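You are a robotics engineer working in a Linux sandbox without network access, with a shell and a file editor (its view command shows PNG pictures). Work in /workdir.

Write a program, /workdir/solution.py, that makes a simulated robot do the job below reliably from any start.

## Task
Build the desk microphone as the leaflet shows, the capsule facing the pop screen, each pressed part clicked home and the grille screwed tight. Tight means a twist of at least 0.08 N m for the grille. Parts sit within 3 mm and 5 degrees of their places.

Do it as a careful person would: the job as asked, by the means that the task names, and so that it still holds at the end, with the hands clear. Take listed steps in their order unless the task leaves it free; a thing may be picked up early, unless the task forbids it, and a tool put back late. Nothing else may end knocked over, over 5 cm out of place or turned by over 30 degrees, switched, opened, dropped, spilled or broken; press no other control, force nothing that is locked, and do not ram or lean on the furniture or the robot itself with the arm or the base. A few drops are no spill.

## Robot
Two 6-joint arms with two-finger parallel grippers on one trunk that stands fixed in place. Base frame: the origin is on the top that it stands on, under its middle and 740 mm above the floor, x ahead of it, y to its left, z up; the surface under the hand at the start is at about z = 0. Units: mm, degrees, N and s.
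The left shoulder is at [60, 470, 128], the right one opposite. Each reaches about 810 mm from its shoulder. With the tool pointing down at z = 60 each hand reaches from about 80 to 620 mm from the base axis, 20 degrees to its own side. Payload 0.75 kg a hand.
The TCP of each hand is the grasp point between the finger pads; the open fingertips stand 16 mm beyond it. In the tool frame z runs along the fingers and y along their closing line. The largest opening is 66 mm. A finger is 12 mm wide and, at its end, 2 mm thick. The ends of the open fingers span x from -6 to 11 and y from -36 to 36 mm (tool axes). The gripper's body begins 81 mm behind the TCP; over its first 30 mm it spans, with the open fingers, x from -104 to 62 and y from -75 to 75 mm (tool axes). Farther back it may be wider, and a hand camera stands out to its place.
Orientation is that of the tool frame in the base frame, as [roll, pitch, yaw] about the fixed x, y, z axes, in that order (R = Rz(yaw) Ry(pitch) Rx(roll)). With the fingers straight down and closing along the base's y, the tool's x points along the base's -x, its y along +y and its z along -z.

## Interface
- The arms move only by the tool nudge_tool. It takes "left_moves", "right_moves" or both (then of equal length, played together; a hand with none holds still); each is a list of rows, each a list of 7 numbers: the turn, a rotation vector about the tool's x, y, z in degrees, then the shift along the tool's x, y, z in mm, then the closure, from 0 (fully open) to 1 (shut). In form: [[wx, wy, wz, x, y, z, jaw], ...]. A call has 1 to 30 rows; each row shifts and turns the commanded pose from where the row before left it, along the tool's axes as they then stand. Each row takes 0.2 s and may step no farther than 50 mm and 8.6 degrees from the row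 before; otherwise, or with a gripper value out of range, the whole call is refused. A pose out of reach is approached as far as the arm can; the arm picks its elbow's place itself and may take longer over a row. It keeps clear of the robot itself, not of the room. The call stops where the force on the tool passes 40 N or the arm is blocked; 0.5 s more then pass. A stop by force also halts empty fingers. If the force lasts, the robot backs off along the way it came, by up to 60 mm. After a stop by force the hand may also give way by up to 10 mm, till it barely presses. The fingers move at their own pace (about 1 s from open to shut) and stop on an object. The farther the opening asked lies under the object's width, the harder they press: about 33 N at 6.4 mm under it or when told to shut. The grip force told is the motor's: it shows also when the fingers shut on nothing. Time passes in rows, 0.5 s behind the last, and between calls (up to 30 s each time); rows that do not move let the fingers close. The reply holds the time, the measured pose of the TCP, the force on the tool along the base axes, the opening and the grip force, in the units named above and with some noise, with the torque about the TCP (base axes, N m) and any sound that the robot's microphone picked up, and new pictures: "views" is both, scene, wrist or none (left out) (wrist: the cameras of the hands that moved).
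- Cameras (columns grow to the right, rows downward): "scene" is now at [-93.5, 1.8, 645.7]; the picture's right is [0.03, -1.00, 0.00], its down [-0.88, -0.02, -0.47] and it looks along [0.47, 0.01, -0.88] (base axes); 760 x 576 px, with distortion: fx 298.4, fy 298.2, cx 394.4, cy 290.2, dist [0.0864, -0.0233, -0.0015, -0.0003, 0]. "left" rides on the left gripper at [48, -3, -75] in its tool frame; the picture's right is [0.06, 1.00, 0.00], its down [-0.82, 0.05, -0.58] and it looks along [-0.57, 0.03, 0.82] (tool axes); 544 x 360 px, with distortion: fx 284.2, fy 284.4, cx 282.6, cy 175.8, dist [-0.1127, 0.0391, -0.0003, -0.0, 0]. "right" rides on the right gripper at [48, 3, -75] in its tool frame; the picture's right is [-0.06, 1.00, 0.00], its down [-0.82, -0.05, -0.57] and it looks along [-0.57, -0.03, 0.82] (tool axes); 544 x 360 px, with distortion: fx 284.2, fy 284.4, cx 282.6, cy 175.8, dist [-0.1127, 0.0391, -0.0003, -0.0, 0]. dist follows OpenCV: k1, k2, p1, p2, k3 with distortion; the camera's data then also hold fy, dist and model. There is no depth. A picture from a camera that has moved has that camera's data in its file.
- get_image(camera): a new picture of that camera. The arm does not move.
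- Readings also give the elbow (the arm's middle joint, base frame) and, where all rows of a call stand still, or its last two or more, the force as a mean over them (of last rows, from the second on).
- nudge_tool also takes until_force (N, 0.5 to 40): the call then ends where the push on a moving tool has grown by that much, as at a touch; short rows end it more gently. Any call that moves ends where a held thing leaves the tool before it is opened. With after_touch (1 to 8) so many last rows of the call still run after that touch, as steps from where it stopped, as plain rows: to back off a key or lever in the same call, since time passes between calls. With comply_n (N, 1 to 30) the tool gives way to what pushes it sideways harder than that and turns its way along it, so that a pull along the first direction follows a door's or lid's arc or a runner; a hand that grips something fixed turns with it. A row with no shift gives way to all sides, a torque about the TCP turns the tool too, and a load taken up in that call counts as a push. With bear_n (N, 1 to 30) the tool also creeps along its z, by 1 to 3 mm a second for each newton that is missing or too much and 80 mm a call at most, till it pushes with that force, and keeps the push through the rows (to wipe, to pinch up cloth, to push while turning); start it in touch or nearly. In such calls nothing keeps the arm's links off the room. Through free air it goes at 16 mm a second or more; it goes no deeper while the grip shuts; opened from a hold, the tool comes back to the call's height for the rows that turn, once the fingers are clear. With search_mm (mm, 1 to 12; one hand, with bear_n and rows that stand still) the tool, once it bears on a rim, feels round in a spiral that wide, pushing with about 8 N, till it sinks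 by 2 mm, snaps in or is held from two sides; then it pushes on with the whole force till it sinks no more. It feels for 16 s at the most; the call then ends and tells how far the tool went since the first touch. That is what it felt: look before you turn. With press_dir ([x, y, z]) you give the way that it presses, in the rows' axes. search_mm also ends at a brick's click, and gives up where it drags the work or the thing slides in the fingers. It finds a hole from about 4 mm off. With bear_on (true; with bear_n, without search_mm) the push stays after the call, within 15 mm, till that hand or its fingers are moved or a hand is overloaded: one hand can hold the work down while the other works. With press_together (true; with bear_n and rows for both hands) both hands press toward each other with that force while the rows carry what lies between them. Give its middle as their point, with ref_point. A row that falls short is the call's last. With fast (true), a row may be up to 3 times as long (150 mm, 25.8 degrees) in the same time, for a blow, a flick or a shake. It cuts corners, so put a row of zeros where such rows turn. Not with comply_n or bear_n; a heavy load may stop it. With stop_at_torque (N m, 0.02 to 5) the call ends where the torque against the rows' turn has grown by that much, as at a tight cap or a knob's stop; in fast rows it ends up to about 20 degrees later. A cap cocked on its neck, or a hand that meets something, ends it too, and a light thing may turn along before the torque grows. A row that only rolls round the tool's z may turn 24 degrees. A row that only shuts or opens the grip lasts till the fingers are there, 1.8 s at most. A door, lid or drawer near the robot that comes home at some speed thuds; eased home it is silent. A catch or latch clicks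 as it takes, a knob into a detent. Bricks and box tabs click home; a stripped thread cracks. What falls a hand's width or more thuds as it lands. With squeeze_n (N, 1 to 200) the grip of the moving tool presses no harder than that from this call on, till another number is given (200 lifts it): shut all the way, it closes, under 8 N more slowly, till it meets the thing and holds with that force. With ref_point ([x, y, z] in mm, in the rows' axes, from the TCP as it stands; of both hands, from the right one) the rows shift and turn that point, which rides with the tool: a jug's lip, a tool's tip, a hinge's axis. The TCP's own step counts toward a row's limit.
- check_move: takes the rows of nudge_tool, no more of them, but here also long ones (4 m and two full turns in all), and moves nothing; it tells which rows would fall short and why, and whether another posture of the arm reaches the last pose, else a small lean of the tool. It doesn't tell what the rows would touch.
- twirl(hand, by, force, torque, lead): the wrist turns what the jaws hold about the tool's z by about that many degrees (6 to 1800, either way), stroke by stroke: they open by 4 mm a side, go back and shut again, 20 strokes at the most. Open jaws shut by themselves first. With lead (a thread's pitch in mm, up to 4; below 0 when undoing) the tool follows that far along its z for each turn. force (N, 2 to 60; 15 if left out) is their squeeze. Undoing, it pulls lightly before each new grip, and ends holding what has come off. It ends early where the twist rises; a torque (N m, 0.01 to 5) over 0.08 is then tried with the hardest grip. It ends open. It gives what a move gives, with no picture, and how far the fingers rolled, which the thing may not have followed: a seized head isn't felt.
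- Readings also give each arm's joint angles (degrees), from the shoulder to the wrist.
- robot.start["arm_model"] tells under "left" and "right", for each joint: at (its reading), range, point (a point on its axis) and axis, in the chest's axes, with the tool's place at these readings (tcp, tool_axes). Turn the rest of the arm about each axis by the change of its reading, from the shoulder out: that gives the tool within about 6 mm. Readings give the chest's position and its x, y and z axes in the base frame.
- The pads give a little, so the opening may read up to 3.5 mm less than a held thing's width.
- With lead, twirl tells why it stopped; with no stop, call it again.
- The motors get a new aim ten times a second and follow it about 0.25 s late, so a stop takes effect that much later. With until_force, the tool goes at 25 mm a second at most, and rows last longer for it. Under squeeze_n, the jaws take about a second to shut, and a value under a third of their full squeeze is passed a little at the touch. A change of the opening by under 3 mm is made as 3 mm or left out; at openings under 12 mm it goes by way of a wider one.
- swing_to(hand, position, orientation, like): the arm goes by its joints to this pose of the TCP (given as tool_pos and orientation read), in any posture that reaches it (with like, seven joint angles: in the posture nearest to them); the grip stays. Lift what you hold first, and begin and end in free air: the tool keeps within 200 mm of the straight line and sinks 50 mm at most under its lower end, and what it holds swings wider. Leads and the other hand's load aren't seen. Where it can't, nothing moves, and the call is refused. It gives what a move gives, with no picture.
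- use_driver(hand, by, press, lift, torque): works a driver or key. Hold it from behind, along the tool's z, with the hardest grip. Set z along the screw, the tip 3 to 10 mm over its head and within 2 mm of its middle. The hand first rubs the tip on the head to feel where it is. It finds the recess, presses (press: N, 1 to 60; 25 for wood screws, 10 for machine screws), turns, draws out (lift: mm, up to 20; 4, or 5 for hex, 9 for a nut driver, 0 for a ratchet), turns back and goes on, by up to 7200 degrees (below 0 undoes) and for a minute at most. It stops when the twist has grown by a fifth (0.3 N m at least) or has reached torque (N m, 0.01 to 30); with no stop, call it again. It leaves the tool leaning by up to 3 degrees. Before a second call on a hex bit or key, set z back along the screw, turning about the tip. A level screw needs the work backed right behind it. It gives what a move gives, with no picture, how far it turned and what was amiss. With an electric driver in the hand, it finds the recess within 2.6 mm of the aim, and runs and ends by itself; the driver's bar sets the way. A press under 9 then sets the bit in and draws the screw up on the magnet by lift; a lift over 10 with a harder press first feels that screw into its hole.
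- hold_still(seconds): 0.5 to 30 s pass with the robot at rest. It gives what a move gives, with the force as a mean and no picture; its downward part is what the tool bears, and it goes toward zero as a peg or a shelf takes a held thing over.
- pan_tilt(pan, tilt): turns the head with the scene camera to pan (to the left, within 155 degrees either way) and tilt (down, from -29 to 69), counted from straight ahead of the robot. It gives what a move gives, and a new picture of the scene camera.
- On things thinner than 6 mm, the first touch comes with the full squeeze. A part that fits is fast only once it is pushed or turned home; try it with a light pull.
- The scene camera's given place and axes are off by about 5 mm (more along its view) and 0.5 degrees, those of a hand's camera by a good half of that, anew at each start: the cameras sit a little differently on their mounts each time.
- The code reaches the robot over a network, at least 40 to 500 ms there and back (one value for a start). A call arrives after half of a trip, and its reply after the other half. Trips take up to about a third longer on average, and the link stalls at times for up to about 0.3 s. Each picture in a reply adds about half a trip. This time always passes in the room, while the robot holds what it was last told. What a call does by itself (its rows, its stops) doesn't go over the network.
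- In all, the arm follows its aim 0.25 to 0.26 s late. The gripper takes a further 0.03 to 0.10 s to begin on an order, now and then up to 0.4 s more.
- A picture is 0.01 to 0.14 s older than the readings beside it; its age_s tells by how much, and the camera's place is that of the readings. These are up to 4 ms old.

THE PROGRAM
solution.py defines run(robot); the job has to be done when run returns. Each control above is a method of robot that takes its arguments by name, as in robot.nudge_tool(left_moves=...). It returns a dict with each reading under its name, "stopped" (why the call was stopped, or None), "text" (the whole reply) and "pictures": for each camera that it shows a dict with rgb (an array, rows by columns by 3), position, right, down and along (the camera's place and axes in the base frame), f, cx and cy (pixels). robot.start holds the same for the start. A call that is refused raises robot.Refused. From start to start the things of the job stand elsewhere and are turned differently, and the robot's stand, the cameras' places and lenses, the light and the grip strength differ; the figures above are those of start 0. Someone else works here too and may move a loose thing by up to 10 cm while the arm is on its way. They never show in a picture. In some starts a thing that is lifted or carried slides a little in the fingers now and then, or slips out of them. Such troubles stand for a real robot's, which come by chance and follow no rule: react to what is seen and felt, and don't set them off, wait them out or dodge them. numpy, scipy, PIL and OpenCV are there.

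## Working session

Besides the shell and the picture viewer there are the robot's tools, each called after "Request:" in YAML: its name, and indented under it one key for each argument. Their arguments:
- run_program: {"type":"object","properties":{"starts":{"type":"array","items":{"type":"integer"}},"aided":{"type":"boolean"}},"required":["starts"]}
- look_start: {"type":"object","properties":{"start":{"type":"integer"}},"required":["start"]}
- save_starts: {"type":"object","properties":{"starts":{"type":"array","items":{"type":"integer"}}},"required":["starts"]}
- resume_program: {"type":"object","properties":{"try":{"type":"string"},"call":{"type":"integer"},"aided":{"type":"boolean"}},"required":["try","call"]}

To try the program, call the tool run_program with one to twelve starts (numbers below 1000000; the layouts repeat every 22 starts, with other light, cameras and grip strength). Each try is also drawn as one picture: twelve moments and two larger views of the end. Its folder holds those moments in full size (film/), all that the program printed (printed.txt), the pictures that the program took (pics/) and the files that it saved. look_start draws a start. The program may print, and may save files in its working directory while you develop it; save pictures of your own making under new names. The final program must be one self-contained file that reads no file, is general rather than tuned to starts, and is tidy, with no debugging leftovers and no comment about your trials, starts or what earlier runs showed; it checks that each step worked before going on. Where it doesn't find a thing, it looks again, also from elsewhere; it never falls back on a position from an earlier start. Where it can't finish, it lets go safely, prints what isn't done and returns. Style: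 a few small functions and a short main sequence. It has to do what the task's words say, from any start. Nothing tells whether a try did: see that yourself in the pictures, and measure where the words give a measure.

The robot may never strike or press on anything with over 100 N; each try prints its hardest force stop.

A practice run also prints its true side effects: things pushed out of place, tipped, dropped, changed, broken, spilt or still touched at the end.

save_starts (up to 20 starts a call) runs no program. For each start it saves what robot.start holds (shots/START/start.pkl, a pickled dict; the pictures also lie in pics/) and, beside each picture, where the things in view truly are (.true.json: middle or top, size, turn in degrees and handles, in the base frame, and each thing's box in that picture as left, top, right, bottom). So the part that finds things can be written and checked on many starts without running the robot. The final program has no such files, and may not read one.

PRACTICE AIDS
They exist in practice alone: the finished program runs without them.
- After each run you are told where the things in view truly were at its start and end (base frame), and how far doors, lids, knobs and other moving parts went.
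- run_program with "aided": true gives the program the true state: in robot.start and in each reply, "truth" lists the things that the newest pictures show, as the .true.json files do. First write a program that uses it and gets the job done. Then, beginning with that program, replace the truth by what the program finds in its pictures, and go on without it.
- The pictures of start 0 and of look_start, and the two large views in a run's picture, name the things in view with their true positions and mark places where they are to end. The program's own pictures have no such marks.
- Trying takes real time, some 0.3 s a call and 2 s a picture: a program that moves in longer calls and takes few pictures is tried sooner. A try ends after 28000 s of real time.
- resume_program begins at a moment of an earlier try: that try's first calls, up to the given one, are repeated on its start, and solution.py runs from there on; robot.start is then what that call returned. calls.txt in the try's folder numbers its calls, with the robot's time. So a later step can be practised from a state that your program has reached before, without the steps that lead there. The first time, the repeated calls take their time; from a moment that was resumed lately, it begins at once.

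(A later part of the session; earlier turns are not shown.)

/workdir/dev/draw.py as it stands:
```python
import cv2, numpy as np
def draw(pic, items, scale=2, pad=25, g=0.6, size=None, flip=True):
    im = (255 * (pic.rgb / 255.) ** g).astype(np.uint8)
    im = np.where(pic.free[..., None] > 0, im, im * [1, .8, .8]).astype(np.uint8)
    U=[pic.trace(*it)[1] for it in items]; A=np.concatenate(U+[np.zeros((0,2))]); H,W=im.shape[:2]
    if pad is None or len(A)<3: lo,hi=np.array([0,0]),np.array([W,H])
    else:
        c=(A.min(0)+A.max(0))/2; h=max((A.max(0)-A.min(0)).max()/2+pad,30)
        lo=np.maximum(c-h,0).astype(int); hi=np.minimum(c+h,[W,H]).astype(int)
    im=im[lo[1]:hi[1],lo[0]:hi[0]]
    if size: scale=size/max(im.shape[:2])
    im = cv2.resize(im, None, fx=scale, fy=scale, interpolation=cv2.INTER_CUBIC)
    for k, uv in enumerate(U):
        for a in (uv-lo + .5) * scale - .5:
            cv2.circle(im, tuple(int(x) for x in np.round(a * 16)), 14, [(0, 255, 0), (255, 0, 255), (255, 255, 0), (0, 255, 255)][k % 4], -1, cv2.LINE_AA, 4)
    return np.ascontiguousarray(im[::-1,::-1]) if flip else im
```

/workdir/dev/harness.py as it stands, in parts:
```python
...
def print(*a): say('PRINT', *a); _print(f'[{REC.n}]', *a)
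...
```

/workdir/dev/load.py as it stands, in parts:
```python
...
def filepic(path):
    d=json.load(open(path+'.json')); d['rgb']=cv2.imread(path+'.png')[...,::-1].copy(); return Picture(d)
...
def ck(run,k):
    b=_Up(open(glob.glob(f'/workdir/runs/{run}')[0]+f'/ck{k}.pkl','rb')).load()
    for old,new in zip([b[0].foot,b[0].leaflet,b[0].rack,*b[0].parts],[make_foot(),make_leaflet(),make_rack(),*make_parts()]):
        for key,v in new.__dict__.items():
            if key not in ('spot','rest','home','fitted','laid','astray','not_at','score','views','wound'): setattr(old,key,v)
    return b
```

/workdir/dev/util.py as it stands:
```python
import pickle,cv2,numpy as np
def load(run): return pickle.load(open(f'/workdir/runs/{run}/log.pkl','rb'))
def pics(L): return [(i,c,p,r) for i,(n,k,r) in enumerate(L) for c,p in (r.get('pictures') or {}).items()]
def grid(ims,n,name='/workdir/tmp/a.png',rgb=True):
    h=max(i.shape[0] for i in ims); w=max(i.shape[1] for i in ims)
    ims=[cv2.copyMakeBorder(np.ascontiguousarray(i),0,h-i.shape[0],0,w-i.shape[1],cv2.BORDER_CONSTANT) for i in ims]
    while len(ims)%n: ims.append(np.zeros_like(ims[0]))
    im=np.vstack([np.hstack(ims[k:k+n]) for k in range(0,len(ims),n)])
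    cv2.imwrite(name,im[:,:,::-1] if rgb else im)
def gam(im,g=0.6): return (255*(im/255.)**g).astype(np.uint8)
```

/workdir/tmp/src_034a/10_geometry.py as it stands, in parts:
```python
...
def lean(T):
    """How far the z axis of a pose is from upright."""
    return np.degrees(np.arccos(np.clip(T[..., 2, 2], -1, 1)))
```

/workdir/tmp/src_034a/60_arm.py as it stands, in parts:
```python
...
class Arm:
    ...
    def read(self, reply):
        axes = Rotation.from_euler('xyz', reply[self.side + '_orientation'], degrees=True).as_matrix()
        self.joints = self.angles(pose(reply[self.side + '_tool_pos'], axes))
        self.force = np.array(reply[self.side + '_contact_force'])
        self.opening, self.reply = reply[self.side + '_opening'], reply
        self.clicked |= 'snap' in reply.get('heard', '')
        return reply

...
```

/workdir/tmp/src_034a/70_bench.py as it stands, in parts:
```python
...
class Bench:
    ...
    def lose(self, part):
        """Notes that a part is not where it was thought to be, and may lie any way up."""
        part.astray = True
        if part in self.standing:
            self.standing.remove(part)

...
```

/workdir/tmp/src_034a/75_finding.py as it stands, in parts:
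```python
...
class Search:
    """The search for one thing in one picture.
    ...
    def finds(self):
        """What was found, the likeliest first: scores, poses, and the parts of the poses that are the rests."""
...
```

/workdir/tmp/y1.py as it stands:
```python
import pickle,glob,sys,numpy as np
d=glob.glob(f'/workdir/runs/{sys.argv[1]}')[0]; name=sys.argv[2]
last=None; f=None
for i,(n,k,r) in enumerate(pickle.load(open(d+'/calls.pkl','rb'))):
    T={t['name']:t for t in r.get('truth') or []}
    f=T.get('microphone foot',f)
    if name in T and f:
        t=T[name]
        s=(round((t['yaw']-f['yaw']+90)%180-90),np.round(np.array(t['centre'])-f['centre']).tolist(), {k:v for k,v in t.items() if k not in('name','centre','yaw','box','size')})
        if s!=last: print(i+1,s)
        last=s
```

```bash
cd /workdir; python3 dev/brief.py 035_start47 9 70 | cut -c1-200; python3 dev/brief.py 034_start57 10 30 | cut -c1-200
```

```text
[554 830] ==== 9 grille
[554 830] LOCATE grille
[557 836] INSPECT grille
[561 842] placed grille [ 34. -249. 25.] lean 90 miss 4
fit0 look grille 0.42 -0.7 -0.0 0.0 0.0 -0.1 -0.1
[563 842] plan 4.6 right w49 tip None tilt 38 55 [ 70. 11. 126. 19. 77. -132.] [ 99. 12. 99. -55. 90. -67.] to [166. -88. 187.]
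[563 842] PICK grille
fit1 look grille 0.49 -0.1 0.0 0.0 -0.4 -0.2 -0.9
[570 859] grip 0 -> 48.6 31.3
fit2 chec grille 0.51 -0.3 0.1 0.2 -0.4 0.2 0.2 /0.52 /0.52 /0.51 /0.36
[572 862] FIT_ON grille
[574 866] STOPPED stopped in row 13 (right hand): the held thing left the tool; the commanded pose is now the measured one
[574 866] PRINT Trying again: the grille slipped out of the fingers.
[576 869] LOCATE grille
[580 878] INSPECT grille
[584 886] placed grille [ 338. -235. 25.] lean 90 miss 5
fit7 look grille 0.48 -0.1 -0.0 -0.0 -0.0 -0.0 -0.0
[586 886] plan 6.0 right w49 tip None tilt 33 75 [ 53. 31. 89. -26. 86. -154.] [104. 11. 115. -78. 86. -55.] to [166. -90. 183.]
[586 886] PICK grille
fit8 look grille 0.55 0.1 -0.1 -0.0 -0.2 0.6 0.6
[594 908] grip 0 -> 48.2 32.2
fit9 chec grille 0.50 -0.2 0.0 0.1 0.2 -0.3 0.2 /0.50 /0.51 /0.50 /0.50
[596 912] FIT_ON grille
fit14 chec grille 0.41 -0.0 -0.1 -0.0 0.1 0.0 -0.2 /0.54 /0.54 /0.56 /0.54
fit19 look foot 0.63 -0.2 -0.0 0.2 -0.4 -1.4 -0.3
fit20 chec grille 0.54 0.0 -0.0 0.0 -0.0 0.0 -0.0 /0.55 /0.55 /0.55 /0.55
fit25 look foot 0.66 -0.1 -0.0 0.0 -0.2 -0.2 0.2
[607 939] press 12.3 settled [-0.12 0.17 -0.68][ 0.2 0.2 -0. ]
      (0.4,-0.1)10.4/1 (0.9,-0.6)7.8/1 (-0.4,-0.6)4.1/2 (-0.6,-0.5)4.0/7 (-0.6,-0.5)4.0/12
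fit26 chec grille 0.46 -0.2 -0.4 0.0 0.6 -0.4 0.1 /0.59
fit28 look foot 0.68 -0.1 -0.1 -0.0 0.1 -0.0 -0.0
fit29 look foot 0.65 -0.1 -0.1 0.0 0.2 0.0 -0.2
fit30 look grille 0.57 -0.2 -0.4 -0.0 0.3 -0.2 -0.5
[621 954] seated True home False [-1.02 -2.35 0.18 0.31 -0.4 3.66]
[621 954] SCREW_DOWN grille
fit31 look foot 0.63 0.0 -0.0 -0.0 0.4 0.4 -0.2
fit32 look grille 0.41 0.0 -0.0 0.0 -0.1 0.0 -0.1
[630 989] twirl [177.6, -94.8, 202.6] None 240.0
[636 1018] twirl [178.2, -94.9, 199.4] None 240.0
[641 1045] twirl [179.0, -94.6, 198.1] None 240.0
[649 1079] twirl [178.0, -94.8, 198.7] None 240.0
[654 1104] twirl [179.7, -96.1, 201.6] the twist at the wrist rose to the torque asked for 106.0
[660 1127] twirl [180.8, -94.8, 202.4] the twist at the wrist rose to the torque asked for 12.0
[664 1144] twirl [180.8, -95.0, 202.0] the twist at the wrist rose to the torque asked for 0.0
fit33 look foot 0.59 -0.0 -0.0 -2.5 2.1 3.5 -0.0
fit34 look grille 0.33 0.5 0.3 -0.0 -0.1 -3.1 -0.1
[666 1146] JOINED grille {'centre': [173.0, -93.0, 184.0], 'size': [50.0, 50.0, 65.0], 'yaw': -135.0}
[611 1035] ==== 10 pop screen
[611 1035] LOCATE pop screen
[614 1041] INSPECT pop screen
[618 1045] placed pop screen [ 236. -251. 6.] lean 0 miss 3
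fit0 look screen 0.72 -0.1 0.0 -0.1 -0.1 0.1 -0.2
[633 1052] plan 23.8 left w7 tip None tilt 75 75 [66. 62. 40. 82. 44. 89.] [ 106. 13. 131. -104. 62. -34.] to [118. 46. 114.]
[633 1052] PICK pop screen
fit1 look screen 0.71 0.1 -0.0 0.1 -1.8 8.0 -0.7
[640 1076] grip 0 -> 5.6 28.2 /0.47 /0.60 /0.62 /0.62 /0.39
[643 1082] fit7 <genexpr> rack q=0.30 d [ 0. 0. 0. -0. 0. 0.] prior [2. 3. 4. 5. 5. 1.] 0.0s
[643 1082] fit8 <genexpr> rack q=0.30 d [-0. 0. 0. -0. 0. 0.] prior [2. 3. 4. 5. 5. 1.] 0.0s
[643 1082] FIT_ON pop screen
fit9 chec screen 0.42 -0.0 -0.0 -0.0 -0.1 0.0 -0.1 /0.50 /0.55 /0.55 /0.47
fit14 look foot 0.46 0.0 0.0 0.1 1.2 1.7 -0.3
fit15 chec screen 0.48 0.1 -0.1 -0.0 0.1 0.1 0.1 /0.48 /0.52 /0.53 /0.51
fit20 look foot 0.52 0.0 -0.0 0.0 0.1 0.1 0.1
[656 1149] press 17.1 settled [0.28 0.12 0.06][ 0. -0. -0.1]
      (-0.1,-0.4)14.4/1 (-0.1,-1.2)11.2/1 (0.1,-0.9)6.8/2 (-0.1,-0.9)3.5/1 (0.2,-0.7)1.3/0 (0.5,-1.1)0.4/2 (0.6,-1.2)0.4/2 (0.6,-1.3)0.3/6 (0.7,-1.3)0.1/12 (0.8,-1.0)0.2/15
[667 1158] SOUND snap
      (0.3,-1.2)-0.8/18*
fit21 chec screen 0.48 0.2 0.0 -0.1 -0.0 0.2 0.1 /0.53 /0.58 /0.57 /0.57
fit26 look foot 0.51 0.0 -0.0 0.0 0.2 -0.2 0.3
fit27 look foot 0.57 0.1 -0.0 0.1 0.0 0.5 -0.1
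fit28 look screen 0.48 0.6 -0.1 0.1 0.3 0.7 -0.2
[676 1170] seated True home True [ 0.67 -0.26 -0.3 1.07 0.18 -1.2 ]
[676 1170] JOINED pop screen {'centre': [119.0, 36.0, 122.0], 'size': [14.0, 93.0, 206.0], 'yaw': -30.0}
```

View /workdir/runs/035_start47/film.png

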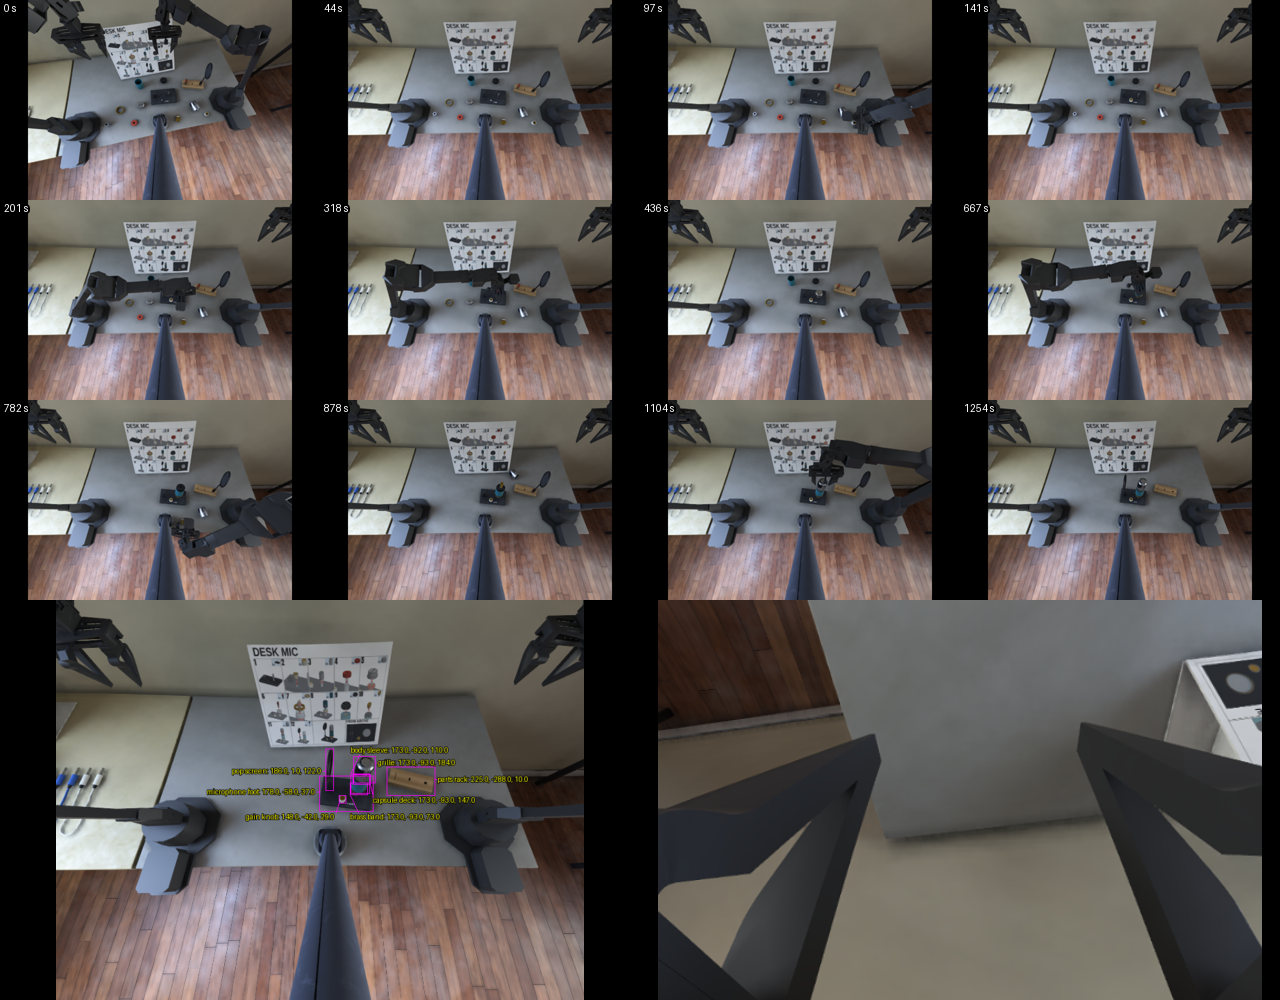

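```bash
cd /workdir && ls runs/032_start47/pics | grep scene | grep -v json | tail -30 | tr '\n' ' '; ls runs/032_start47/heads | tail; grep -n "slipped\|survey" runs/032_start47/dev.txt | tail -8 | cut -c1-250; sed -n 1,3p runs/032_start47/calls.txt | cut -c1-200
```

```text
000_scene.png 004_scene.png 042_scene.png 043_scene.png 093_scene.png 196_scene.png 259_scene.png 320_scene.png 376_scene.png 399_scene.png 455_scene.png 502_scene.png 552_scene.png 602_scene.png 628_scene.png 629_scene.png 630_scene.png 631_scene.png 632_scene.png 644_scene.png 677_scene.png 0283.jpg
0337.jpg
0359.jpg
0413.jpg
0459.jpg
0508.jpg
0557.jpg
0582.jpg
0597.jpg
0629.jpg
451:[413 621]   survey foot:0.43/4 leaflet:0.39/22 rack:0.56/7 screen:0.72/9 sleeve:0.69/1 deck:0.55/4 capsule:0.51/6 grille:0.56/5
497:[459 686]   survey foot:0.35/4 leaflet:0.39/22 rack:0.54/7 screen:0.71/9 deck:0.56/4 capsule:0.48/6 grille:0.55/5
571:[508 756]   survey foot:0.37/4 leaflet:0.39/22 rack:0.52/7 screen:0.71/9 capsule:0.49/6 grille:0.56/5
617:[557 837]   survey foot:0.38/4 leaflet:0.39/22 rack:0.52/7 screen:0.71/9 grille:0.56/5
636:[576 874] PRINT Trying again: the grille slipped out of the fingers.
668:[586 905]   survey foot:0.38/4 leaflet:0.39/22 rack:0.24/7 screen:0.71/9 grille:0.30/168!!
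681:[597 964]   survey foot:0.39/4 leaflet:0.39/22 rack:0.25/7 screen:0.71/9 grille:0.31/166!!
707:[629 1050]   survey foot:0.38/4 leaflet:0.39/22 rack:0.25/7 screen:0.70/9
1 3.3 s nudge_tool
2 7.2 s nudge_tool
3 8.4 s pan_tilt
```

```bash
cd /workdir && cat > tmp/y2.py <<'E'
exec(open('/workdir/dev/load.py').read())
b=ck('032_start47',9)[0]; g=b.parts[9]; b.lose(g)
for n in ('628','629','630','631','632','644'):
    p=filepic(f'/workdir/runs/032_start47/pics/{n}_scene')
    F=Search(b,p,g).finds()[:3]
    print(n,[(round(float(s),2),T[:3,3].round().tolist(),round(float(lean(T)))) for s,T,r in F])
p=filepic('/workdir/runs/032_start47/pics/628_scene')
cv2.imwrite('/workdir/tmp/a.png',cv2.resize(p.rgb[80:380,250:650,::-1],None,fx=2.5,fy=2.5,interpolation=cv2.INTER_CUBIC))
E
python3 tmp/y2.py; python3 tmp/y1.py 032_start47 grille | tail -3; grep -n "grille" runs/032_start47/dev.txt | sed -n 12,60p | cut -c1-160
```

```text
628 [(0.32, [162.0, -84.0, 152.0], 0), (0.29, [158.0, -84.0, 161.0], 0), (0.26, [174.0, -248.0, 65.0], 180)]
629 [(0.33, [166.0, -87.0, 152.0], 0), (0.29, [166.0, -87.0, 161.0], 0), (0.29, [177.0, -250.0, 65.0], 180)]
630 [(0.3, [163.0, -83.0, 152.0], 0), (0.27, [162.0, -84.0, 161.0], 0), (0.25, [175.0, -248.0, -0.0], 0)]
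631 [(0.31, [159.0, -89.0, 152.0], 0), (0.28, [154.0, -88.0, 161.0], 0), (0.24, [200.0, -268.0, 25.0], 90)]
632 [(0.13, [-141.0, 444.0, 25.0], 90), (0.11, [-110.0, 435.0, -0.0], 0), (0.11, [-111.0, 437.0, -0.0], 0)]
644 [(0.31, [160.0, -86.0, 152.0], 0), (0.29, [158.0, -84.0, 161.0], 0), (0.25, [174.0, -248.0, 65.0], 180)]
576 (49, [4.0, -193.0, -4.0], {'tilt': 173, 'foot_top_z': [-3.0, 69.0]})
577 (47, [2.0, -197.0, -5.0], {'tilt': 180, 'foot_top_z': [0.0, 65.0]})
578 (47, [2.0, -196.0, -5.0], {'tilt': 180, 'foot_top_z': [0.0, 65.0]})
451:[413 621]   survey foot:0.43/4 leaflet:0.39/22 rack:0.56/7 screen:0.72/9 sleeve:0.69/1 deck:0.55/4 capsule:0.51/6 grille:0.56/5
497:[459 686]   survey foot:0.35/4 leaflet:0.39/22 rack:0.54/7 screen:0.71/9 deck:0.56/4 capsule:0.48/6 grille:0.55/5
571:[508 756]   survey foot:0.37/4 leaflet:0.39/22 rack:0.52/7 screen:0.71/9 capsule:0.49/6 grille:0.56/5
614:[554 830] ==== 9 grille
615:[554 830]  LOCATE grille
617:[557 837]   survey foot:0.38/4 leaflet:0.39/22 rack:0.52/7 screen:0.71/9 grille:0.56/5
618:[557 837]  INSPECT grille
619:[561 843]     search grille 0.49 at [  34. -249.   25.] lean 90 miss 5
620:[561 843]     placed grille [  34. -249.   25.] lean 90 miss 5
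621:[561 843]   fit183 look grille q=0.42 d [-0.4  -0.    0.    0.01 -0.1  -0.05] prior [4.  0.2 0.2 0.6 3.8 3.1] 0.3s
623:[563 843]  PICK grille
624:[566 855]   fit184 look grille q=0.49 d [-0.02  0.04  0.05 -0.47 -0.55 -1.  ] prior [1.1 0.2 0.2 0.6 3.1 3.1] 0.3s
629:[573 867]   fit185 check_hold grille q=0.47 d [-0.01 -0.15 -0.01 -0.46  0.42 -0.42] prior [2.1 0.9 1.7 0.9 1.3 0.9] 0.3s
630:[573 867]   fit186 check_hold grille q=0.51 d [ 0.05 -0.43 -0.07 -0.56  0.43  0.93] prior [2.1 4.8 1.4 4.  1.5 3. ] 0.3s
631:[573 867]   fit187 check_hold grille q=0.52 d [ 0.06 -0.46  0.03 -0.55  0.45  0.94] prior [ 7.3 19.4  5.7 13.   4.6  7. ] 0.3s
632:[573 867]   fit188 check_hold grille q=0.42 d [ 0.16 -1.87  0.12 -0.1   0.36 11.51] prior [ 7.3 19.4  5.7 13.   4.6  7. ] 0.4s
633:[573 867]   fit189 check_hold grille q=0.43 d [-2.38 -7.87 -0.01 -1.24  0.19 -6.9 ] prior [ 7.3 19.4  5.7 13.   4.6  7. ] 0.4s
634:[574 870]  FIT_ON grille
636:[576 874] PRINT Trying again: the grille slipped out of the fingers.
638:[578 876]  LOCATE grille
665:[586 905]     search grille 0.30 at [167. -84. 152.] lean 0 miss 168!!
666:[586 905]     search grille 0.30 at [167. -84. 152.] lean 0 miss 168!!
667:[586 905]     search grille 0.30 at [167. -84. 152.] lean 0 miss 168!!
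668:[586 905]   survey foot:0.38/4 leaflet:0.39/22 rack:0.24/7 screen:0.71/9 grille:0.30/168!!
669:[586 905]  INSPECT grille
670:[590 920]     search grille 0.20 at [177. -96. 152.] lean 0 miss 156!!
671:[594 931]     search grille 0.20 at [ 149. -117.   43.] lean 90 miss 170!!
672:[594 931]     placed grille [154. -53.  43.] lean 90 miss 168!!
673:[594 931]   fit190 look grille q=0.44 d [-0.23 -0.    0.    0.   -0.06  0.17] prior [4.  0.2 0.2 0.7 3.9 3.1] 0.2s
674:[594 931] PRINT Trying again: no hand can take the grille further.
675:[594 931]  LOCATE grille
677:[597 964]     doubt grille 0.04 miss 168!!
678:[597 964]     search grille 0.31 at [167. -86. 152.] lean 0 miss 166!!
679:[597 964]     search grille 0.31 at [167. -86. 152.] lean 0 miss 166!!
680:[597 964]     search grille 0.31 at [167. -86. 152.] lean 0 miss 166!!
681:[597 964]   survey foot:0.39/4 leaflet:0.39/22 rack:0.25/7 screen:0.71/9 grille:0.31/166!!
682:[597 964]  INSPECT grille
683:[601 976]     search grille 0.22 at [171. -87. 152.] lean 0 miss 165!!
684:[605 986]     search grille 0.39 at [175. -89. 161.] lean 0 miss 163!!
685:[605 986]     placed grille [176. -88. 152.] lean 0 miss 164!!
686:[605 986]   fit191 look grille q=0.39 d [ 0.   -0.    0.   -0.14  0.04 -0.01] prior [0.2 0.2 0.3 3.1 3.1 0.7] 0.2s
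689:[605 986]  SCREW_DOWN grille
691:[609 1000]   fit193 look grille q=0.23 d [-0.   -0.01  0.    0.15  0.03 -0.05] prior [0.2 0.2 0.2 0.7 0.8 0.7] 0.2s
702:[626 1043]   fit195 look grille q=0.30 d [ 0.37  0.29  0.    1.23 -1.39  0.27] prior [1.  1.  0.2 3.4 3.4 3.1] 0.2s
703:[626 1043]   JOINED grille {'centre': [177.0, -252.0, 32.0], 'size': [50.0, 50.0, 65.0], 'yaw': -49.0}
```

View /workdir/tmp/a.png

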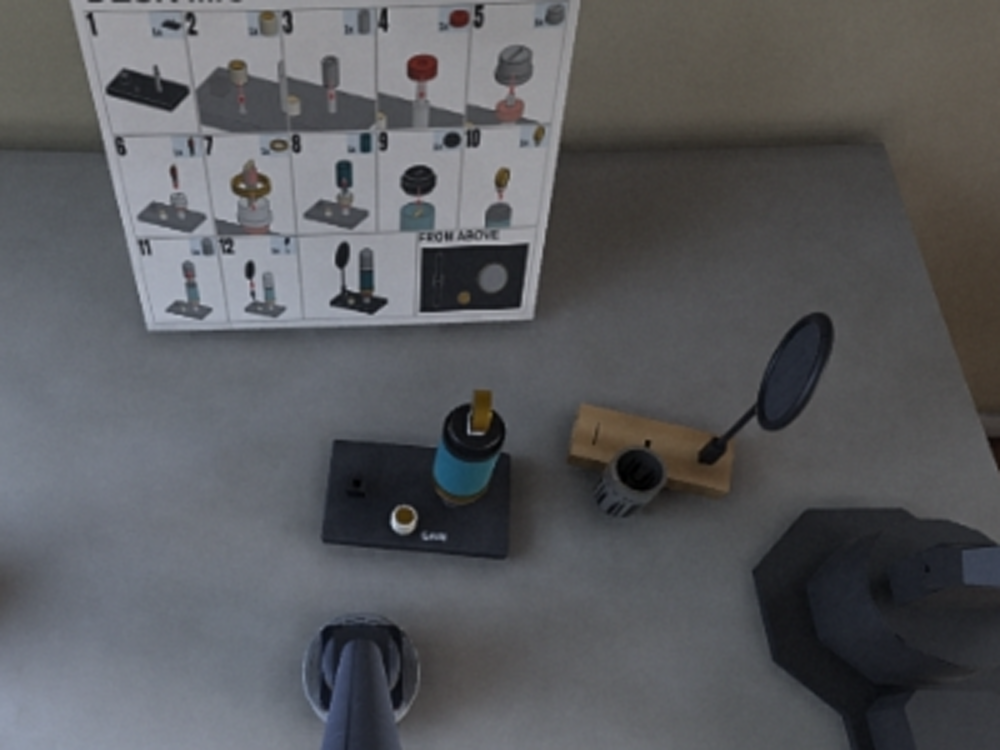

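Request:
run_program:
  starts: [68,69,70,71,74,75,76,79,80,81,82,84]
  aided: true

```text
start 68: the program ran to its end; ended at 1208 s after 679 calls; force stops 0; side effects: none; picture: runs/036_start68/film.png
truly, at the start (base frame, mm): microphone foot middle [223.0, -44.0, 37.0], turned -64.0 degrees; stem tube middle [131.0, 208.0, 15.0], turned -135.0 degrees; rubber damper middle [66.0, 215.0, 6.0], turned 34.0 degrees; brass band middle [148.0, 142.0, 5.0], turned 110.0 degrees; body sleeve middle [240.0, 150.0, 32.0], turned 99.0 degrees; gain knob middle [91.0, -71.0, 9.0], turned 125.0 degrees; bottom cup middle [83.0, 338.0, 13.0], turned 100.0 degrees; circuit board middle [191.0, -277.0, 37.0], turned -60.0 degrees; capsule deck middle [77.0, -172.0, 12.0], turned 61.0 degrees; capsule middle [202.0, -203.0, 6.0], turned 142.0 degrees; grille middle [419.0, -271.0, 25.0], turned 66.0 degrees; pop screen middle [245.0, -368.0, 109.0], turned -60.0 degrees; microphone leaflet middle [510.0, 9.0, 133.0], turned -91.0 degrees; parts rack middle [219.0, -325.0, 10.0], turned -60.0 degrees
truly, at the end (base frame, mm): microphone foot middle [224.0, -44.0, 37.0], turned -64.0 degrees; stem tube middle [239.0, -75.0, 33.0], turned -142.0 degrees; brass band middle [238.0, -75.0, 73.0], turned 105.0 degrees; body sleeve middle [239.0, -76.0, 110.0], turned 94.0 degrees; gain knob middle [190.0, -47.0, 29.0], turned 155.0 degrees; circuit board middle [239.0, -75.0, 109.0], turned -64.0 degrees; capsule deck middle [239.0, -75.0, 147.0], turned 115.0 degrees; capsule middle [239.0, -75.0, 174.0], turned -65.0 degrees; grille middle [239.0, -75.0, 184.0], turned -63.0 degrees; pop screen middle [198.0, 10.0, 122.0], turned 116.0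 degrees; parts rack middle [219.0, -325.0, 10.0], turned -59.0 degrees
calls 679 time 1207.9 cpu 229

start 69: the program ran to its end; ended at 1510 s after 817 calls; force stops 0; side effects: none; picture: runs/036_start69/film.png
truly, at the start (base frame, mm): microphone foot middle [175.0, -56.0, 37.0], turned -96.0 degrees; stem tube middle [50.0, 319.0, 15.0], turned -58.0 degrees; rubber damper middle [30.0, 163.0, 6.0], turned 54.0 degrees; brass band middle [134.0, 247.0, 5.0], turned 54.0 degrees; body sleeve middle [294.0, 97.0, 32.0], turned 169.0 degrees; gain knob middle [-6.0, -308.0, 9.0], turned -125.0 degrees; bottom cup middle [139.0, 106.0, 13.0], turned -172.0 degrees; circuit board middle [242.0, -234.0, 37.0], turned -107.0 degrees; capsule deck middle [305.0, -82.0, 12.0], turned 154.0 degrees; capsule middle [3.0, -119.0, 6.0], turned 173.0 degrees; grille middle [62.0, -245.0, 25.0], turned 12.0 degrees; pop screen middle [212.0, -335.0, 109.0], turned -107.0 degrees; microphone leaflet middle [480.0, 25.0, 133.0], turned -88.0 degrees; parts rack middle [226.0, -287.0, 10.0], turned -107.0 degrees
truly, at the end (base frame, mm): microphone foot middle [175.0, -56.0, 37.0], turned -96.0 degrees; stem tube middle [172.0, -91.0, 33.0], turned -141.0 degrees; brass band middle [172.0, -91.0, 73.0], turned 24.0 degrees; body sleeve middle [172.0, -91.0, 110.0], turned 136.0 degrees; gain knob middle [144.0, -41.0, 29.0], turned -109.0 degrees; bottom cup middle [172.0, -91.0, 73.0], turned -96.0 degrees; circuit board middle [172.0, -91.0, 109.0], turned -95.0 degrees; capsule deck middle [172.0, -91.0, 147.0], turned 85.0 degrees; capsule middle [172.0, -91.0, 174.0], turned -95.0 degrees; grille middle [172.0, -91.0, 184.0],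 turned -168.0 degrees; pop screen middle [181.0, 4.0, 122.0], turned -95.0 degrees; parts rack middle [226.0, -287.0, 10.0], turned -107.0 degrees
calls 817 time 1510.3 cpu 260

start 70: the program ran to its end; ended at 2020 s after 1151 calls; force stops 0; side effects: desk board is still touched; picture: runs/036_start70/film.png
truly, at the start (base frame, mm): microphone foot middle [106.0, 122.0, 37.0], turned -1.0 degrees; stem tube middle [221.0, 268.0, 15.0], turned -178.0 degrees; rubber damper middle [304.0, 300.0, 6.0], turned 95.0 degrees; brass band middle [25.0, 248.0, 5.0], turned 110.0 degrees; body sleeve middle [289.0, 134.0, 32.0], turned 129.0 degrees; gain knob middle [-10.0, -103.0, 9.0], turned 162.0 degrees; bottom cup middle [312.0, 53.0, 13.0], turned -164.0 degrees; circuit board middle [210.0, -264.0, 37.0], turned -104.0 degrees; capsule deck middle [63.0, -89.0, 12.0], turned 71.0 degrees; capsule middle [37.0, -266.0, 6.0], turned 54.0 degrees; grille middle [248.0, -173.0, 25.0], turned 105.0 degrees; pop screen middle [185.0, -366.0, 109.0], turned -104.0 degrees; parts rack middle [197.0, -317.0, 10.0], turned -104.0 degrees; microphone leaflet middle [481.0, 64.0, 133.0], turned -91.0 degrees
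truly, at the end (base frame, mm): microphone foot middle [106.0, 122.0, 37.0], turned -1.0 degrees; body sleeve middle [289.0, 134.0, 32.0], turned 129.0 degrees; gain knob middle [94.0, 90.0, 29.0], turned 86.0 degrees; bottom cup middle [141.0, 121.0, 73.0], turned -179.0 degrees; circuit board middle [144.0, 123.0, 117.0], turned -1.0 degrees; capsule deck middle [63.0, -89.0, 12.0], turned 71.0 degrees; capsule middle [37.0, -266.0, 6.0], turned 54.0 degrees; grille middle [248.0, -173.0, 25.0], turned 105.0 degrees; pop screen middle [184.0, -368.0, 109.0], turned -104.0 degrees; microphone leaflet middle [481.0, 64.0, 133.0], turned -91.0 degrees; parts rack middle [196.0, -319.0, 10.0], turned -104.0 degrees
[42] Trying again: the gain knob is not where it was.
[447] Trying again: the right arm does not reach far enough.
[754] Trying again: the circuit board does not go onto its seat.
[1013] Trying again: the circuit board does not go onto its seat.
", line 1614, in fit_on
    arm.press(arm.held[:3, 3], height(), part.play if part.clicks else -np.inf)
    ~~~~~~~~~^^^^^^^^^^^^^^^^^^^^^^^^^^^^^^^^^^^^^^^^^^^^^^^^^^^^^^^^^^^^^^^^^^
  File "solution.py", line 1845, in g
    r = f(*a, **k)
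  File "solution.py", line 878, in press
    if not self.command([self.angles(shift(z=-sunk - step) @ start) + spring]):
           ~~~~~~~~~~~~^^^^^^^^^^^^^^^^^^^^^^^^^^^^^^^^^^^^^^^^^^^^^^^^^^^^^^^
  File "solution.py", line 1845, in g
    r = f(*a, **k)
  File "solution.py", line 800, in command
    self.read(self.robot.nudge_tool(**{self.side + '_moves': self.rows(batch)}, **options))
              ~~~~~~~~~~~~~~~~~~~~~^^^^^^^^^^^^^^^^^^^^^^^^^^^^^^^^^^^^^^^^^^^^^^^^^^^^^^^
  File "solution.py", line 1787, in g
    if s.n > 1150: raise SystemError('too many calls')
                   ^^^^^^^^^^^^^^^^^^^^^^^^^^^^^^^^^^^
SystemError: too many calls

calls 1151 time 2020.2 cpu 373

start 71: the program ran to its end; ended at 1343 s after 800 calls; force stops 0; side effects: none; picture: runs/036_start71/film.png
truly, at the start (base frame, mm): microphone foot middle [136.0, -16.0, 37.0], turned -90.0 degrees; stem tube middle [315.0, -156.0, 15.0], turned -103.0 degrees; rubber damper middle [160.0, 233.0, 6.0], turned 119.0 degrees; brass band middle [311.0, 14.0, 5.0], turned 148.0 degrees; body sleeve middle [307.0, 134.0, 32.0], turned 1.0 degrees; gain knob middle [345.0, -249.0, 9.0], turned 95.0 degrees; bottom cup middle [418.0, 223.0, 13.0], turned 6.0 degrees; circuit board middle [269.0, -235.0, 37.0], turned -89.0 degrees; capsule deck middle [236.0, -159.0, 12.0], turned -174.0 degrees; capsule middle [5.0, -117.0, 6.0], turned 130.0 degrees; grille middle [156.0, -264.0, 25.0], turned -115.0 degrees; pop screen middle [271.0, -340.0, 109.0], turned -89.0 degrees; microphone leaflet middle [478.0, -40.0, 133.0], turned -90.0 degrees; parts rack middle [270.0, -290.0, 10.0], turned -89.0 degrees
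truly, at the end (base frame, mm): microphone foot middle [136.0, -16.0, 37.0], turned -90.0 degrees; brass band middle [136.0, -51.0, 73.0], turned 125.0 degrees; body sleeve middle [136.0, -51.0, 110.0], turned -25.0 degrees; gain knob middle [104.0, -4.0, 29.0], turned 132.0 degrees; bottom cup middle [136.0, -51.0, 73.0], turned -89.0 degrees; circuit board middle [136.0, -51.0, 109.0], turned -89.0 degrees; capsule deck middle [137.0, -51.0, 147.0], turned -88.0 degrees; capsule middle [5.0, -117.0, 6.0], turned 130.0 degrees; grille middle [156.0, -264.0, 25.0], turned -115.0 degrees; pop screen middle [271.0, -340.0, 109.0], turned -89.0 degrees; parts rack middle [270.0, -290.0, 10.0], turned -89.0 degrees
[482] Trying again: the capsule deck does not click.
[510] Trying again: the capsule deck does not click.
[539] Trying again: the capsule deck does not click.
[567] Trying again: the capsule deck does not click.
[595] Trying again: the capsule deck does not click.
[624] Trying again: the capsule deck does not click.
[651] Trying again: the capsule deck does not click.
[682] Trying again: the capsule deck does not click.
[711] Trying again: the capsule deck does not click.
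[739] Trying again: the capsule deck does not click.
[769] Trying again: the capsule deck does not click.
[798] Trying again: the capsule deck does not click.
[798] Stopped: the capsule deck could not be fitted. Not fitted: capsule deck, capsule, grille, pop screen
calls 800 time 1343.1 cpu 165

start 74: the program ran to its end; ended at 1832 s after 974 calls; force stops 0; side effects: none; picture: runs/036_start74/film.png
truly, at the start (base frame, mm): microphone foot middle [117.0, 129.0, 37.0], turned 8.0 degrees; stem tube middle [261.0, 130.0, 15.0], turned 100.0 degrees; rubber damper middle [-24.0, 243.0, 6.0], turned -54.0 degrees; brass band middle [90.0, 335.0, 5.0], turned 152.0 degrees; body sleeve middle [172.0, -13.0, 32.0], turned 25.0 degrees; gain knob middle [-26.0, -321.0, 9.0], turned 171.0 degrees; bottom cup middle [210.0, 365.0, 13.0], turned -121.0 degrees; circuit board middle [110.0, -114.0, 37.0], turned -103.0 degrees; capsule deck middle [-19.0, -114.0, 12.0], turned -116.0 degrees; capsule middle [248.0, -103.0, 6.0], turned -5.0 degrees; grille middle [146.0, -329.0, 25.0], turned -118.0 degrees; pop screen middle [86.0, -216.0, 109.0], turned -103.0 degrees; microphone leaflet middle [454.0, 76.0, 133.0], turned -87.0 degrees
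truly, at the end (base frame, mm): microphone foot middle [117.0, 129.0, 37.0], turned 8.0 degrees; brass band middle [152.0, 134.0, 73.0], turned 149.0 degrees; body sleeve middle [152.0, 133.0, 110.0], turned 20.0 degrees; gain knob middle [109.0, 95.0, 29.0], turned 112.0 degrees; capsule deck middle [152.0, 134.0, 147.0], turned 8.0 degrees; grille middle [152.0, 134.0, 184.0], turned -33.0 degrees; pop screen middle [57.0, 120.0, 122.0], turned 8.0 degrees
[472] Trying again: the circuit board does not go onto its seat.
calls 974 time 1831.9 cpu 344

start 75: the program ran to its end; ended at 1300 s after 659 calls; force stops 0; side effects: none; picture: runs/036_start75/film.png
truly, at the start (base frame, mm): microphone foot middle [148.0, -9.0, 37.0], turned -104.0 degrees; stem tube middle [174.0, 266.0, 15.0], turned 155.0 degrees; rubber damper middle [17.0, 184.0, 6.0], turned -120.0 degrees; brass band middle [279.0, 126.0, 5.0], turned 126.0 degrees; body sleeve middle [307.0, -19.0, 32.0], turned -59.0 degrees; gain knob middle [-13.0, -124.0, 9.0], turned -104.0 degrees; bottom cup middle [193.0, 137.0, 13.0], turned -79.0 degrees; circuit board middle [213.0, -267.0, 37.0], turned -105.0 degrees; capsule deck middle [80.0, -283.0, 12.0], turned 160.0 degrees; capsule middle [338.0, -231.0, 6.0], turned 16.0 degrees; grille middle [220.0, -173.0, 25.0], turned 80.0 degrees; pop screen middle [185.0, -368.0, 109.0], turned -105.0 degrees; microphone leaflet middle [473.0, 43.0, 133.0], turned -91.0 degrees; parts rack middle [199.0, -320.0, 10.0], turned -105.0 degrees
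truly, at the end (base frame, mm): microphone foot middle [148.0, -9.0, 37.0], turned -103.0 degrees; brass band middle [140.0, -43.0, 73.0], turned 108.0 degrees; body sleeve middle [140.0, -43.0, 110.0], turned -47.0 degrees; gain knob middle [120.0, 10.0, 29.0], turned -83.0 degrees; capsule deck middle [140.0, -43.0, 147.0], turned 76.0 degrees; capsule middle [140.0, -43.0, 174.0], turned 77.0 degrees; grille middle [140.0, -43.0, 184.0], turned -58.0 degrees; pop screen middle [162.0, 49.0, 122.0], turned -101.0 degrees; parts rack middle [199.0, -319.0, 10.0], turned -105.0 degrees
calls 659 time 1299.5 cpu 226

start 76: the program ran to its end; ended at 1088 s after 646 calls; force stops 0; side effects: none; picture: runs/036_start76/film.png
truly, at the start (base frame, mm): microphone foot middle [203.0, 110.0, 37.0], turned -93.0 degrees; stem tube middle [68.0, -125.0, 15.0], turned -117.0 degrees; rubber damper middle [48.0, 216.0, 6.0], turned -127.0 degrees; brass band middle [87.0, 319.0, 5.0], turned -10.0 degrees; body sleeve middle [313.0, 206.0, 32.0], turned -115.0 degrees; gain knob middle [38.0, 70.0, 9.0], turned 116.0 degrees; bottom cup middle [176.0, 322.0, 13.0], turned 114.0 degrees; circuit board middle [142.0, -113.0, 37.0], turned -83.0 degrees; capsule deck middle [298.0, -69.0, 12.0], turned -17.0 degrees; capsule middle [250.0, -160.0, 6.0], turned -52.0 degrees; grille middle [44.0, -244.0, 25.0], turned 88.0 degrees; pop screen middle [156.0, -217.0, 109.0], turned -83.0 degrees; microphone leaflet middle [471.0, 93.0, 133.0], turned -91.0 degrees; parts rack middle [150.0, -168.0, 10.0], turned -83.0 degrees
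truly, at the end (base frame, mm): microphone foot middle [201.0, 110.0, 37.0], turned -95.0 degrees; brass band middle [198.0, 75.0, 73.0], turned 17.0 degrees; body sleeve middle [198.0, 75.0, 110.0], turned -152.0 degrees; gain knob middle [170.0, 125.0, 29.0], turned -2.0 degrees; capsule deck middle [198.0, 75.0, 147.0], turned -95.0 degrees; grille middle [198.0, 75.0, 184.0], turned -123.0 degrees; pop screen middle [206.0, 170.0, 122.0], turned -95.0 degrees
[360] Trying again: the body sleeve is not where it was.
calls 646 time 1088.1 cpu 207

start 79: the program ran to its end; ended at 1459 s after 620 calls; force stops 0; side effects: none; picture: runs/036_start79/film.png
truly, at the start (base frame, mm): microphone foot middle [172.0, 7.0, 37.0], turned -29.0 degrees; stem tube middle [88.0, -160.0, 15.0], turned 16.0 degrees; rubber damper middle [149.0, 342.0, 6.0], turned 71.0 degrees; brass band middle [21.0, 179.0, 5.0], turned -28.0 degrees; body sleeve middle [325.0, 25.0, 32.0], turned 172.0 degrees; gain knob middle [323.0, -235.0, 9.0], turned -163.0 degrees; bottom cup middle [141.0, 190.0, 13.0], turned -86.0 degrees; circuit board middle [247.0, -148.0, 37.0], turned -96.0 degrees; capsule deck middle [27.0, -268.0, 12.0], turned 152.0 degrees; capsule middle [345.0, -118.0, 6.0], turned -84.0 degrees; grille middle [377.0, -319.0, 25.0], turned -146.0 degrees; pop screen middle [236.0, -253.0, 109.0], turned -96.0 degrees; microphone leaflet middle [493.0, -42.0, 133.0], turned -88.0 degrees; parts rack middle [241.0, -203.0, 10.0], turned -96.0 degrees
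truly, at the end (base frame, mm): microphone foot middle [172.0, 7.0, 37.0], turned -29.0 degrees; stem tube middle [203.0, -10.0, 33.0], turned 16.0 degrees; rubber damper middle [202.0, -11.0, 53.0], turned 15.0 degrees; brass band middle [202.0, -10.0, 73.0], turned 1.0 degrees; body sleeve middle [202.0, -10.0, 110.0], turned 160.0 degrees; gain knob middle [146.0, -15.0, 29.0], turned -136.0 degrees; bottom cup middle [202.0, -10.0, 73.0], turned -29.0 degrees; capsule deck middle [202.0, -10.0, 147.0], turned 151.0 degrees; grille middle [202.0, -10.0, 184.0], turned -13.0 degrees; pop screen middle [120.0, 36.0, 122.0], turned -30.0 degrees; parts rack middle [241.0, -202.0, 10.0], turned -96.0 degrees
calls 620 time 1459.1 cpu 255

start 80: the program ran to its end; ended at 1188 s after 645 calls; force stops 0; side effects: none; picture: runs/036_start80/film.png
truly, at the start (base frame, mm): microphone foot middle [181.0, 30.0, 37.0], turned -5.0 degrees; stem tube middle [47.0, -214.0, 15.0], turned -55.0 degrees; rubber damper middle [318.0, 54.0, 6.0], turned -116.0 degrees; brass band middle [38.0, 198.0, 5.0], turned -3.0 degrees; body sleeve middle [273.0, 189.0, 32.0], turned -122.0 degrees; gain knob middle [112.0, -273.0, 9.0], turned 6.0 degrees; bottom cup middle [227.0, 376.0, 13.0], turned 130.0 degrees; circuit board middle [263.0, -174.0, 37.0], turned -107.0 degrees; capsule deck middle [10.0, -122.0, 12.0], turned -37.0 degrees; capsule middle [354.0, -199.0, 6.0], turned 100.0 degrees; grille middle [-19.0, -297.0, 25.0], turned -30.0 degrees; pop screen middle [232.0, -274.0, 109.0], turned -107.0 degrees; microphone leaflet middle [507.0, 28.0, 133.0], turned -88.0 degrees; parts rack middle [247.0, -226.0, 10.0], turned -107.0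 degrees
truly, at the end (base frame, mm): microphone foot middle [182.0, 32.0, 37.0], turned -4.0 degrees; brass band middle [217.0, 30.0, 73.0], turned 30.0 degrees; body sleeve middle [218.0, 30.0, 110.0], turned -131.0 degrees; gain knob middle [168.0, 1.0, 29.0], turned 6.0 degrees; capsule deck middle [217.0, 30.0, 147.0], turned -4.0 degrees; grille middle [217.0, 30.0, 184.0], turned -121.0 degrees; pop screen middle [123.0, 36.0, 122.0], turned -2.0 degrees; parts rack middle [246.0, -227.0, 10.0], turned -107.0 degrees
calls 645 time 1188.0 cpu 236

start 81: the program ran to its end; ended at 1222 s after 669 calls; force stops 0; side effects: none; picture: runs/036_start81/film.png
truly, at the start (base frame, mm): microphone foot middle [212.0, 1.0, 37.0], turned -95.0 degrees; stem tube middle [38.0, -91.0, 15.0], turned -23.0 degrees; rubber damper middle [312.0, 157.0, 6.0], turned -166.0 degrees; brass band middle [36.0, 256.0, 5.0], turned -18.0 degrees; body sleeve middle [322.0, -34.0, 32.0], turned -17.0 degrees; gain knob middle [44.0, -148.0, 9.0], turned -9.0 degrees; bottom cup middle [119.0, 233.0, 13.0], turned 24.0 degrees; circuit board middle [257.0, -211.0, 37.0], turned -88.0 degrees; capsule deck middle [371.0, -292.0, 12.0], turned -84.0 degrees; capsule middle [140.0, -142.0, 6.0], turned 170.0 degrees; grille middle [11.0, -217.0, 25.0], turned 4.0 degrees; pop screen middle [260.0, -315.0, 109.0], turned -88.0 degrees; parts rack middle [258.0, -265.0, 10.0], turned -88.0 degrees
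truly, at the end (base frame, mm): microphone foot middle [214.0, 0.0, 37.0], turned -96.0 degrees; stem tube middle [210.0, -35.0, 33.0], turned -11.0 degrees; brass band middle [210.0, -34.0, 73.0], turned -3.0 degrees; body sleeve middle [210.0, -35.0, 110.0], turned -18.0 degrees; gain knob middle [183.0, 16.0, 29.0], turned -17.0 degrees; bottom cup middle [210.0, -35.0, 73.0], turned 84.0 degrees; circuit board middle [210.0, -35.0, 109.0], turned -96.0 degrees; capsule deck middle [210.0, -35.0, 147.0], turned -97.0 degrees; capsule middle [210.0, -35.0, 174.0], turned -97.0 degrees; grille middle [210.0, -35.0, 184.0], turned -138.0 degrees; pop screen middle [220.0, 60.0, 122.0], turned -96.0 degrees; parts rack middle [257.0, -268.0, 10.0], turned -87.0 degrees
calls 669 time 1222.4 cpu 217

start 82: the program ran to its end; ended at 1323 s after 696 calls; force stops 0; side effects: none; picture: runs/036_start82/film.png
truly, at the start (base frame, mm): microphone foot middle [186.0, -6.0, 37.0], turned -86.0 degrees; stem tube middle [285.0, -54.0, 15.0], turned -61.0 degrees; rubber damper middle [300.0, 18.0, 6.0], turned 67.0 degrees; brass band middle [199.0, 183.0, 5.0], turned -73.0 degrees; body sleeve middle [123.0, 141.0, 32.0], turned -94.0 degrees; gain knob middle [286.0, -132.0, 9.0], turned -128.0 degrees; bottom cup middle [186.0, 360.0, 13.0], turned -123.0 degrees; circuit board middle [289.0, -197.0, 37.0], turned -106.0 degrees; capsule deck middle [387.0, -403.0, 12.0], turned 37.0 degrees; capsule middle [0.0, -165.0, 6.0], turned 97.0 degrees; grille middle [107.0, -289.0, 25.0], turned -96.0 degrees; pop screen middle [260.0, -298.0, 109.0], turned -106.0 degrees; parts rack middle [274.0, -250.0, 10.0], turned -106.0 degrees
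truly, at the end (base frame, mm): microphone foot middle [192.0, -10.0, 37.0], turned -91.0 degrees; stem tube middle [191.0, -45.0, 33.0], turned -44.0 degrees; brass band middle [191.0, -45.0, 73.0], turned -155.0 degrees; body sleeve middle [191.0, -46.0, 110.0], turned -98.0 degrees; gain knob middle [160.0, 2.0, 29.0], turned -93.0 degrees; bottom cup middle [191.0, -45.0, 73.0], turned -91.0 degrees; circuit board middle [191.0, -45.0, 109.0], turned -91.0 degrees; capsule deck middle [191.0, -45.0, 147.0], turned 89.0 degrees; capsule middle [191.0, -45.0, 174.0], turned -92.0 degrees; grille middle [191.0, -45.0, 184.0], turned -14.0 degrees; pop screen middle [193.0, 50.0, 122.0], turned -92.0 degrees; parts rack middle [272.0, -252.0, 10.0], turned -106.0 degrees
calls 696 time 1323.2 cpu 252

start 84: the program ran to its end; ended at 1249 s after 643 calls; force stops 0; side effects: none; picture: runs/036_start84/film.png
truly, at the start (base frame, mm): microphone foot middle [165.0, -23.0, 37.0], turned -85.0 degrees; stem tube middle [43.0, -100.0, 15.0], turned 119.0 degrees; rubber damper middle [16.0, 198.0, 6.0], turned -138.0 degrees; brass band middle [200.0, 125.0, 5.0], turned -9.0 degrees; body sleeve middle [110.0, 149.0, 32.0], turned -77.0 degrees; gain knob middle [306.0, -85.0, 9.0], turned 82.0 degrees; bottom cup middle [215.0, 261.0, 13.0], turned -130.0 degrees; circuit board middle [256.0, -182.0, 37.0], turned -106.0 degrees; capsule deck middle [102.0, -268.0, 12.0], turned 4.0 degrees; capsule middle [182.0, -406.0, 6.0], turned 128.0 degrees; grille middle [69.0, -176.0, 25.0], turned 10.0 degrees; pop screen middle [227.0, -283.0, 109.0], turned -106.0 degrees; microphone leaflet middle [488.0, 33.0, 133.0], turned -87.0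 degrees; parts rack middle [240.0, -235.0, 10.0], turned -106.0 degrees
truly, at the end (base frame, mm): microphone foot middle [165.0, -23.0, 37.0], turned -85.0 degrees; stem tube middle [167.0, -58.0, 33.0], turned 116.0 degrees; brass band middle [168.0, -58.0, 73.0], turned -75.0 degrees; body sleeve middle [167.0, -58.0, 110.0], turned -85.0 degrees; gain knob middle [132.0, -14.0, 29.0], turned 114.0 degrees; circuit board middle [168.0, -58.0, 109.0], turned -85.0 degrees; capsule deck middle [168.0, -58.0, 148.0], turned -84.0 degrees; capsule middle [182.0, -406.0, 6.0], turned 128.0 degrees; grille middle [69.0, -176.0, 25.0], turned 10.0 degrees; pop screen middle [226.0, -283.0, 109.0], turned -106.0 degrees; parts rack middle [240.0, -235.0, 10.0], turned -106.0 degrees
[108] Trying again: the stem tube is not where it seemed to be.
[124] Trying again: the stem tube is not where it seemed to be.
[142] Trying again: the stem tube is not where it seemed to be.
[531] Trying again: no hand can take the capsule further.
[541] Trying again: no hand can take the capsule further.
[551] Trying again: no hand can take the capsule further.
[561] Trying again: no hand can take the capsule further.
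[571] Trying again: no hand can take the capsule further.
[581] Trying again: no hand can take the capsule further.
[591] Trying again: no hand can take the capsule further.
[601] Trying again: no hand can take the capsule further.
[611] Trying again: no hand can take the capsule further.
[621] Trying again: no hand can take the capsule further.
[631] Trying again: no hand can take the capsule further.
[641] Trying again: no hand can take the capsule further.
[641] Stopped: the capsule could not be fitted. Not fitted: capsule, grille, pop screen
calls 643 time 1248.5 cpu 350
```

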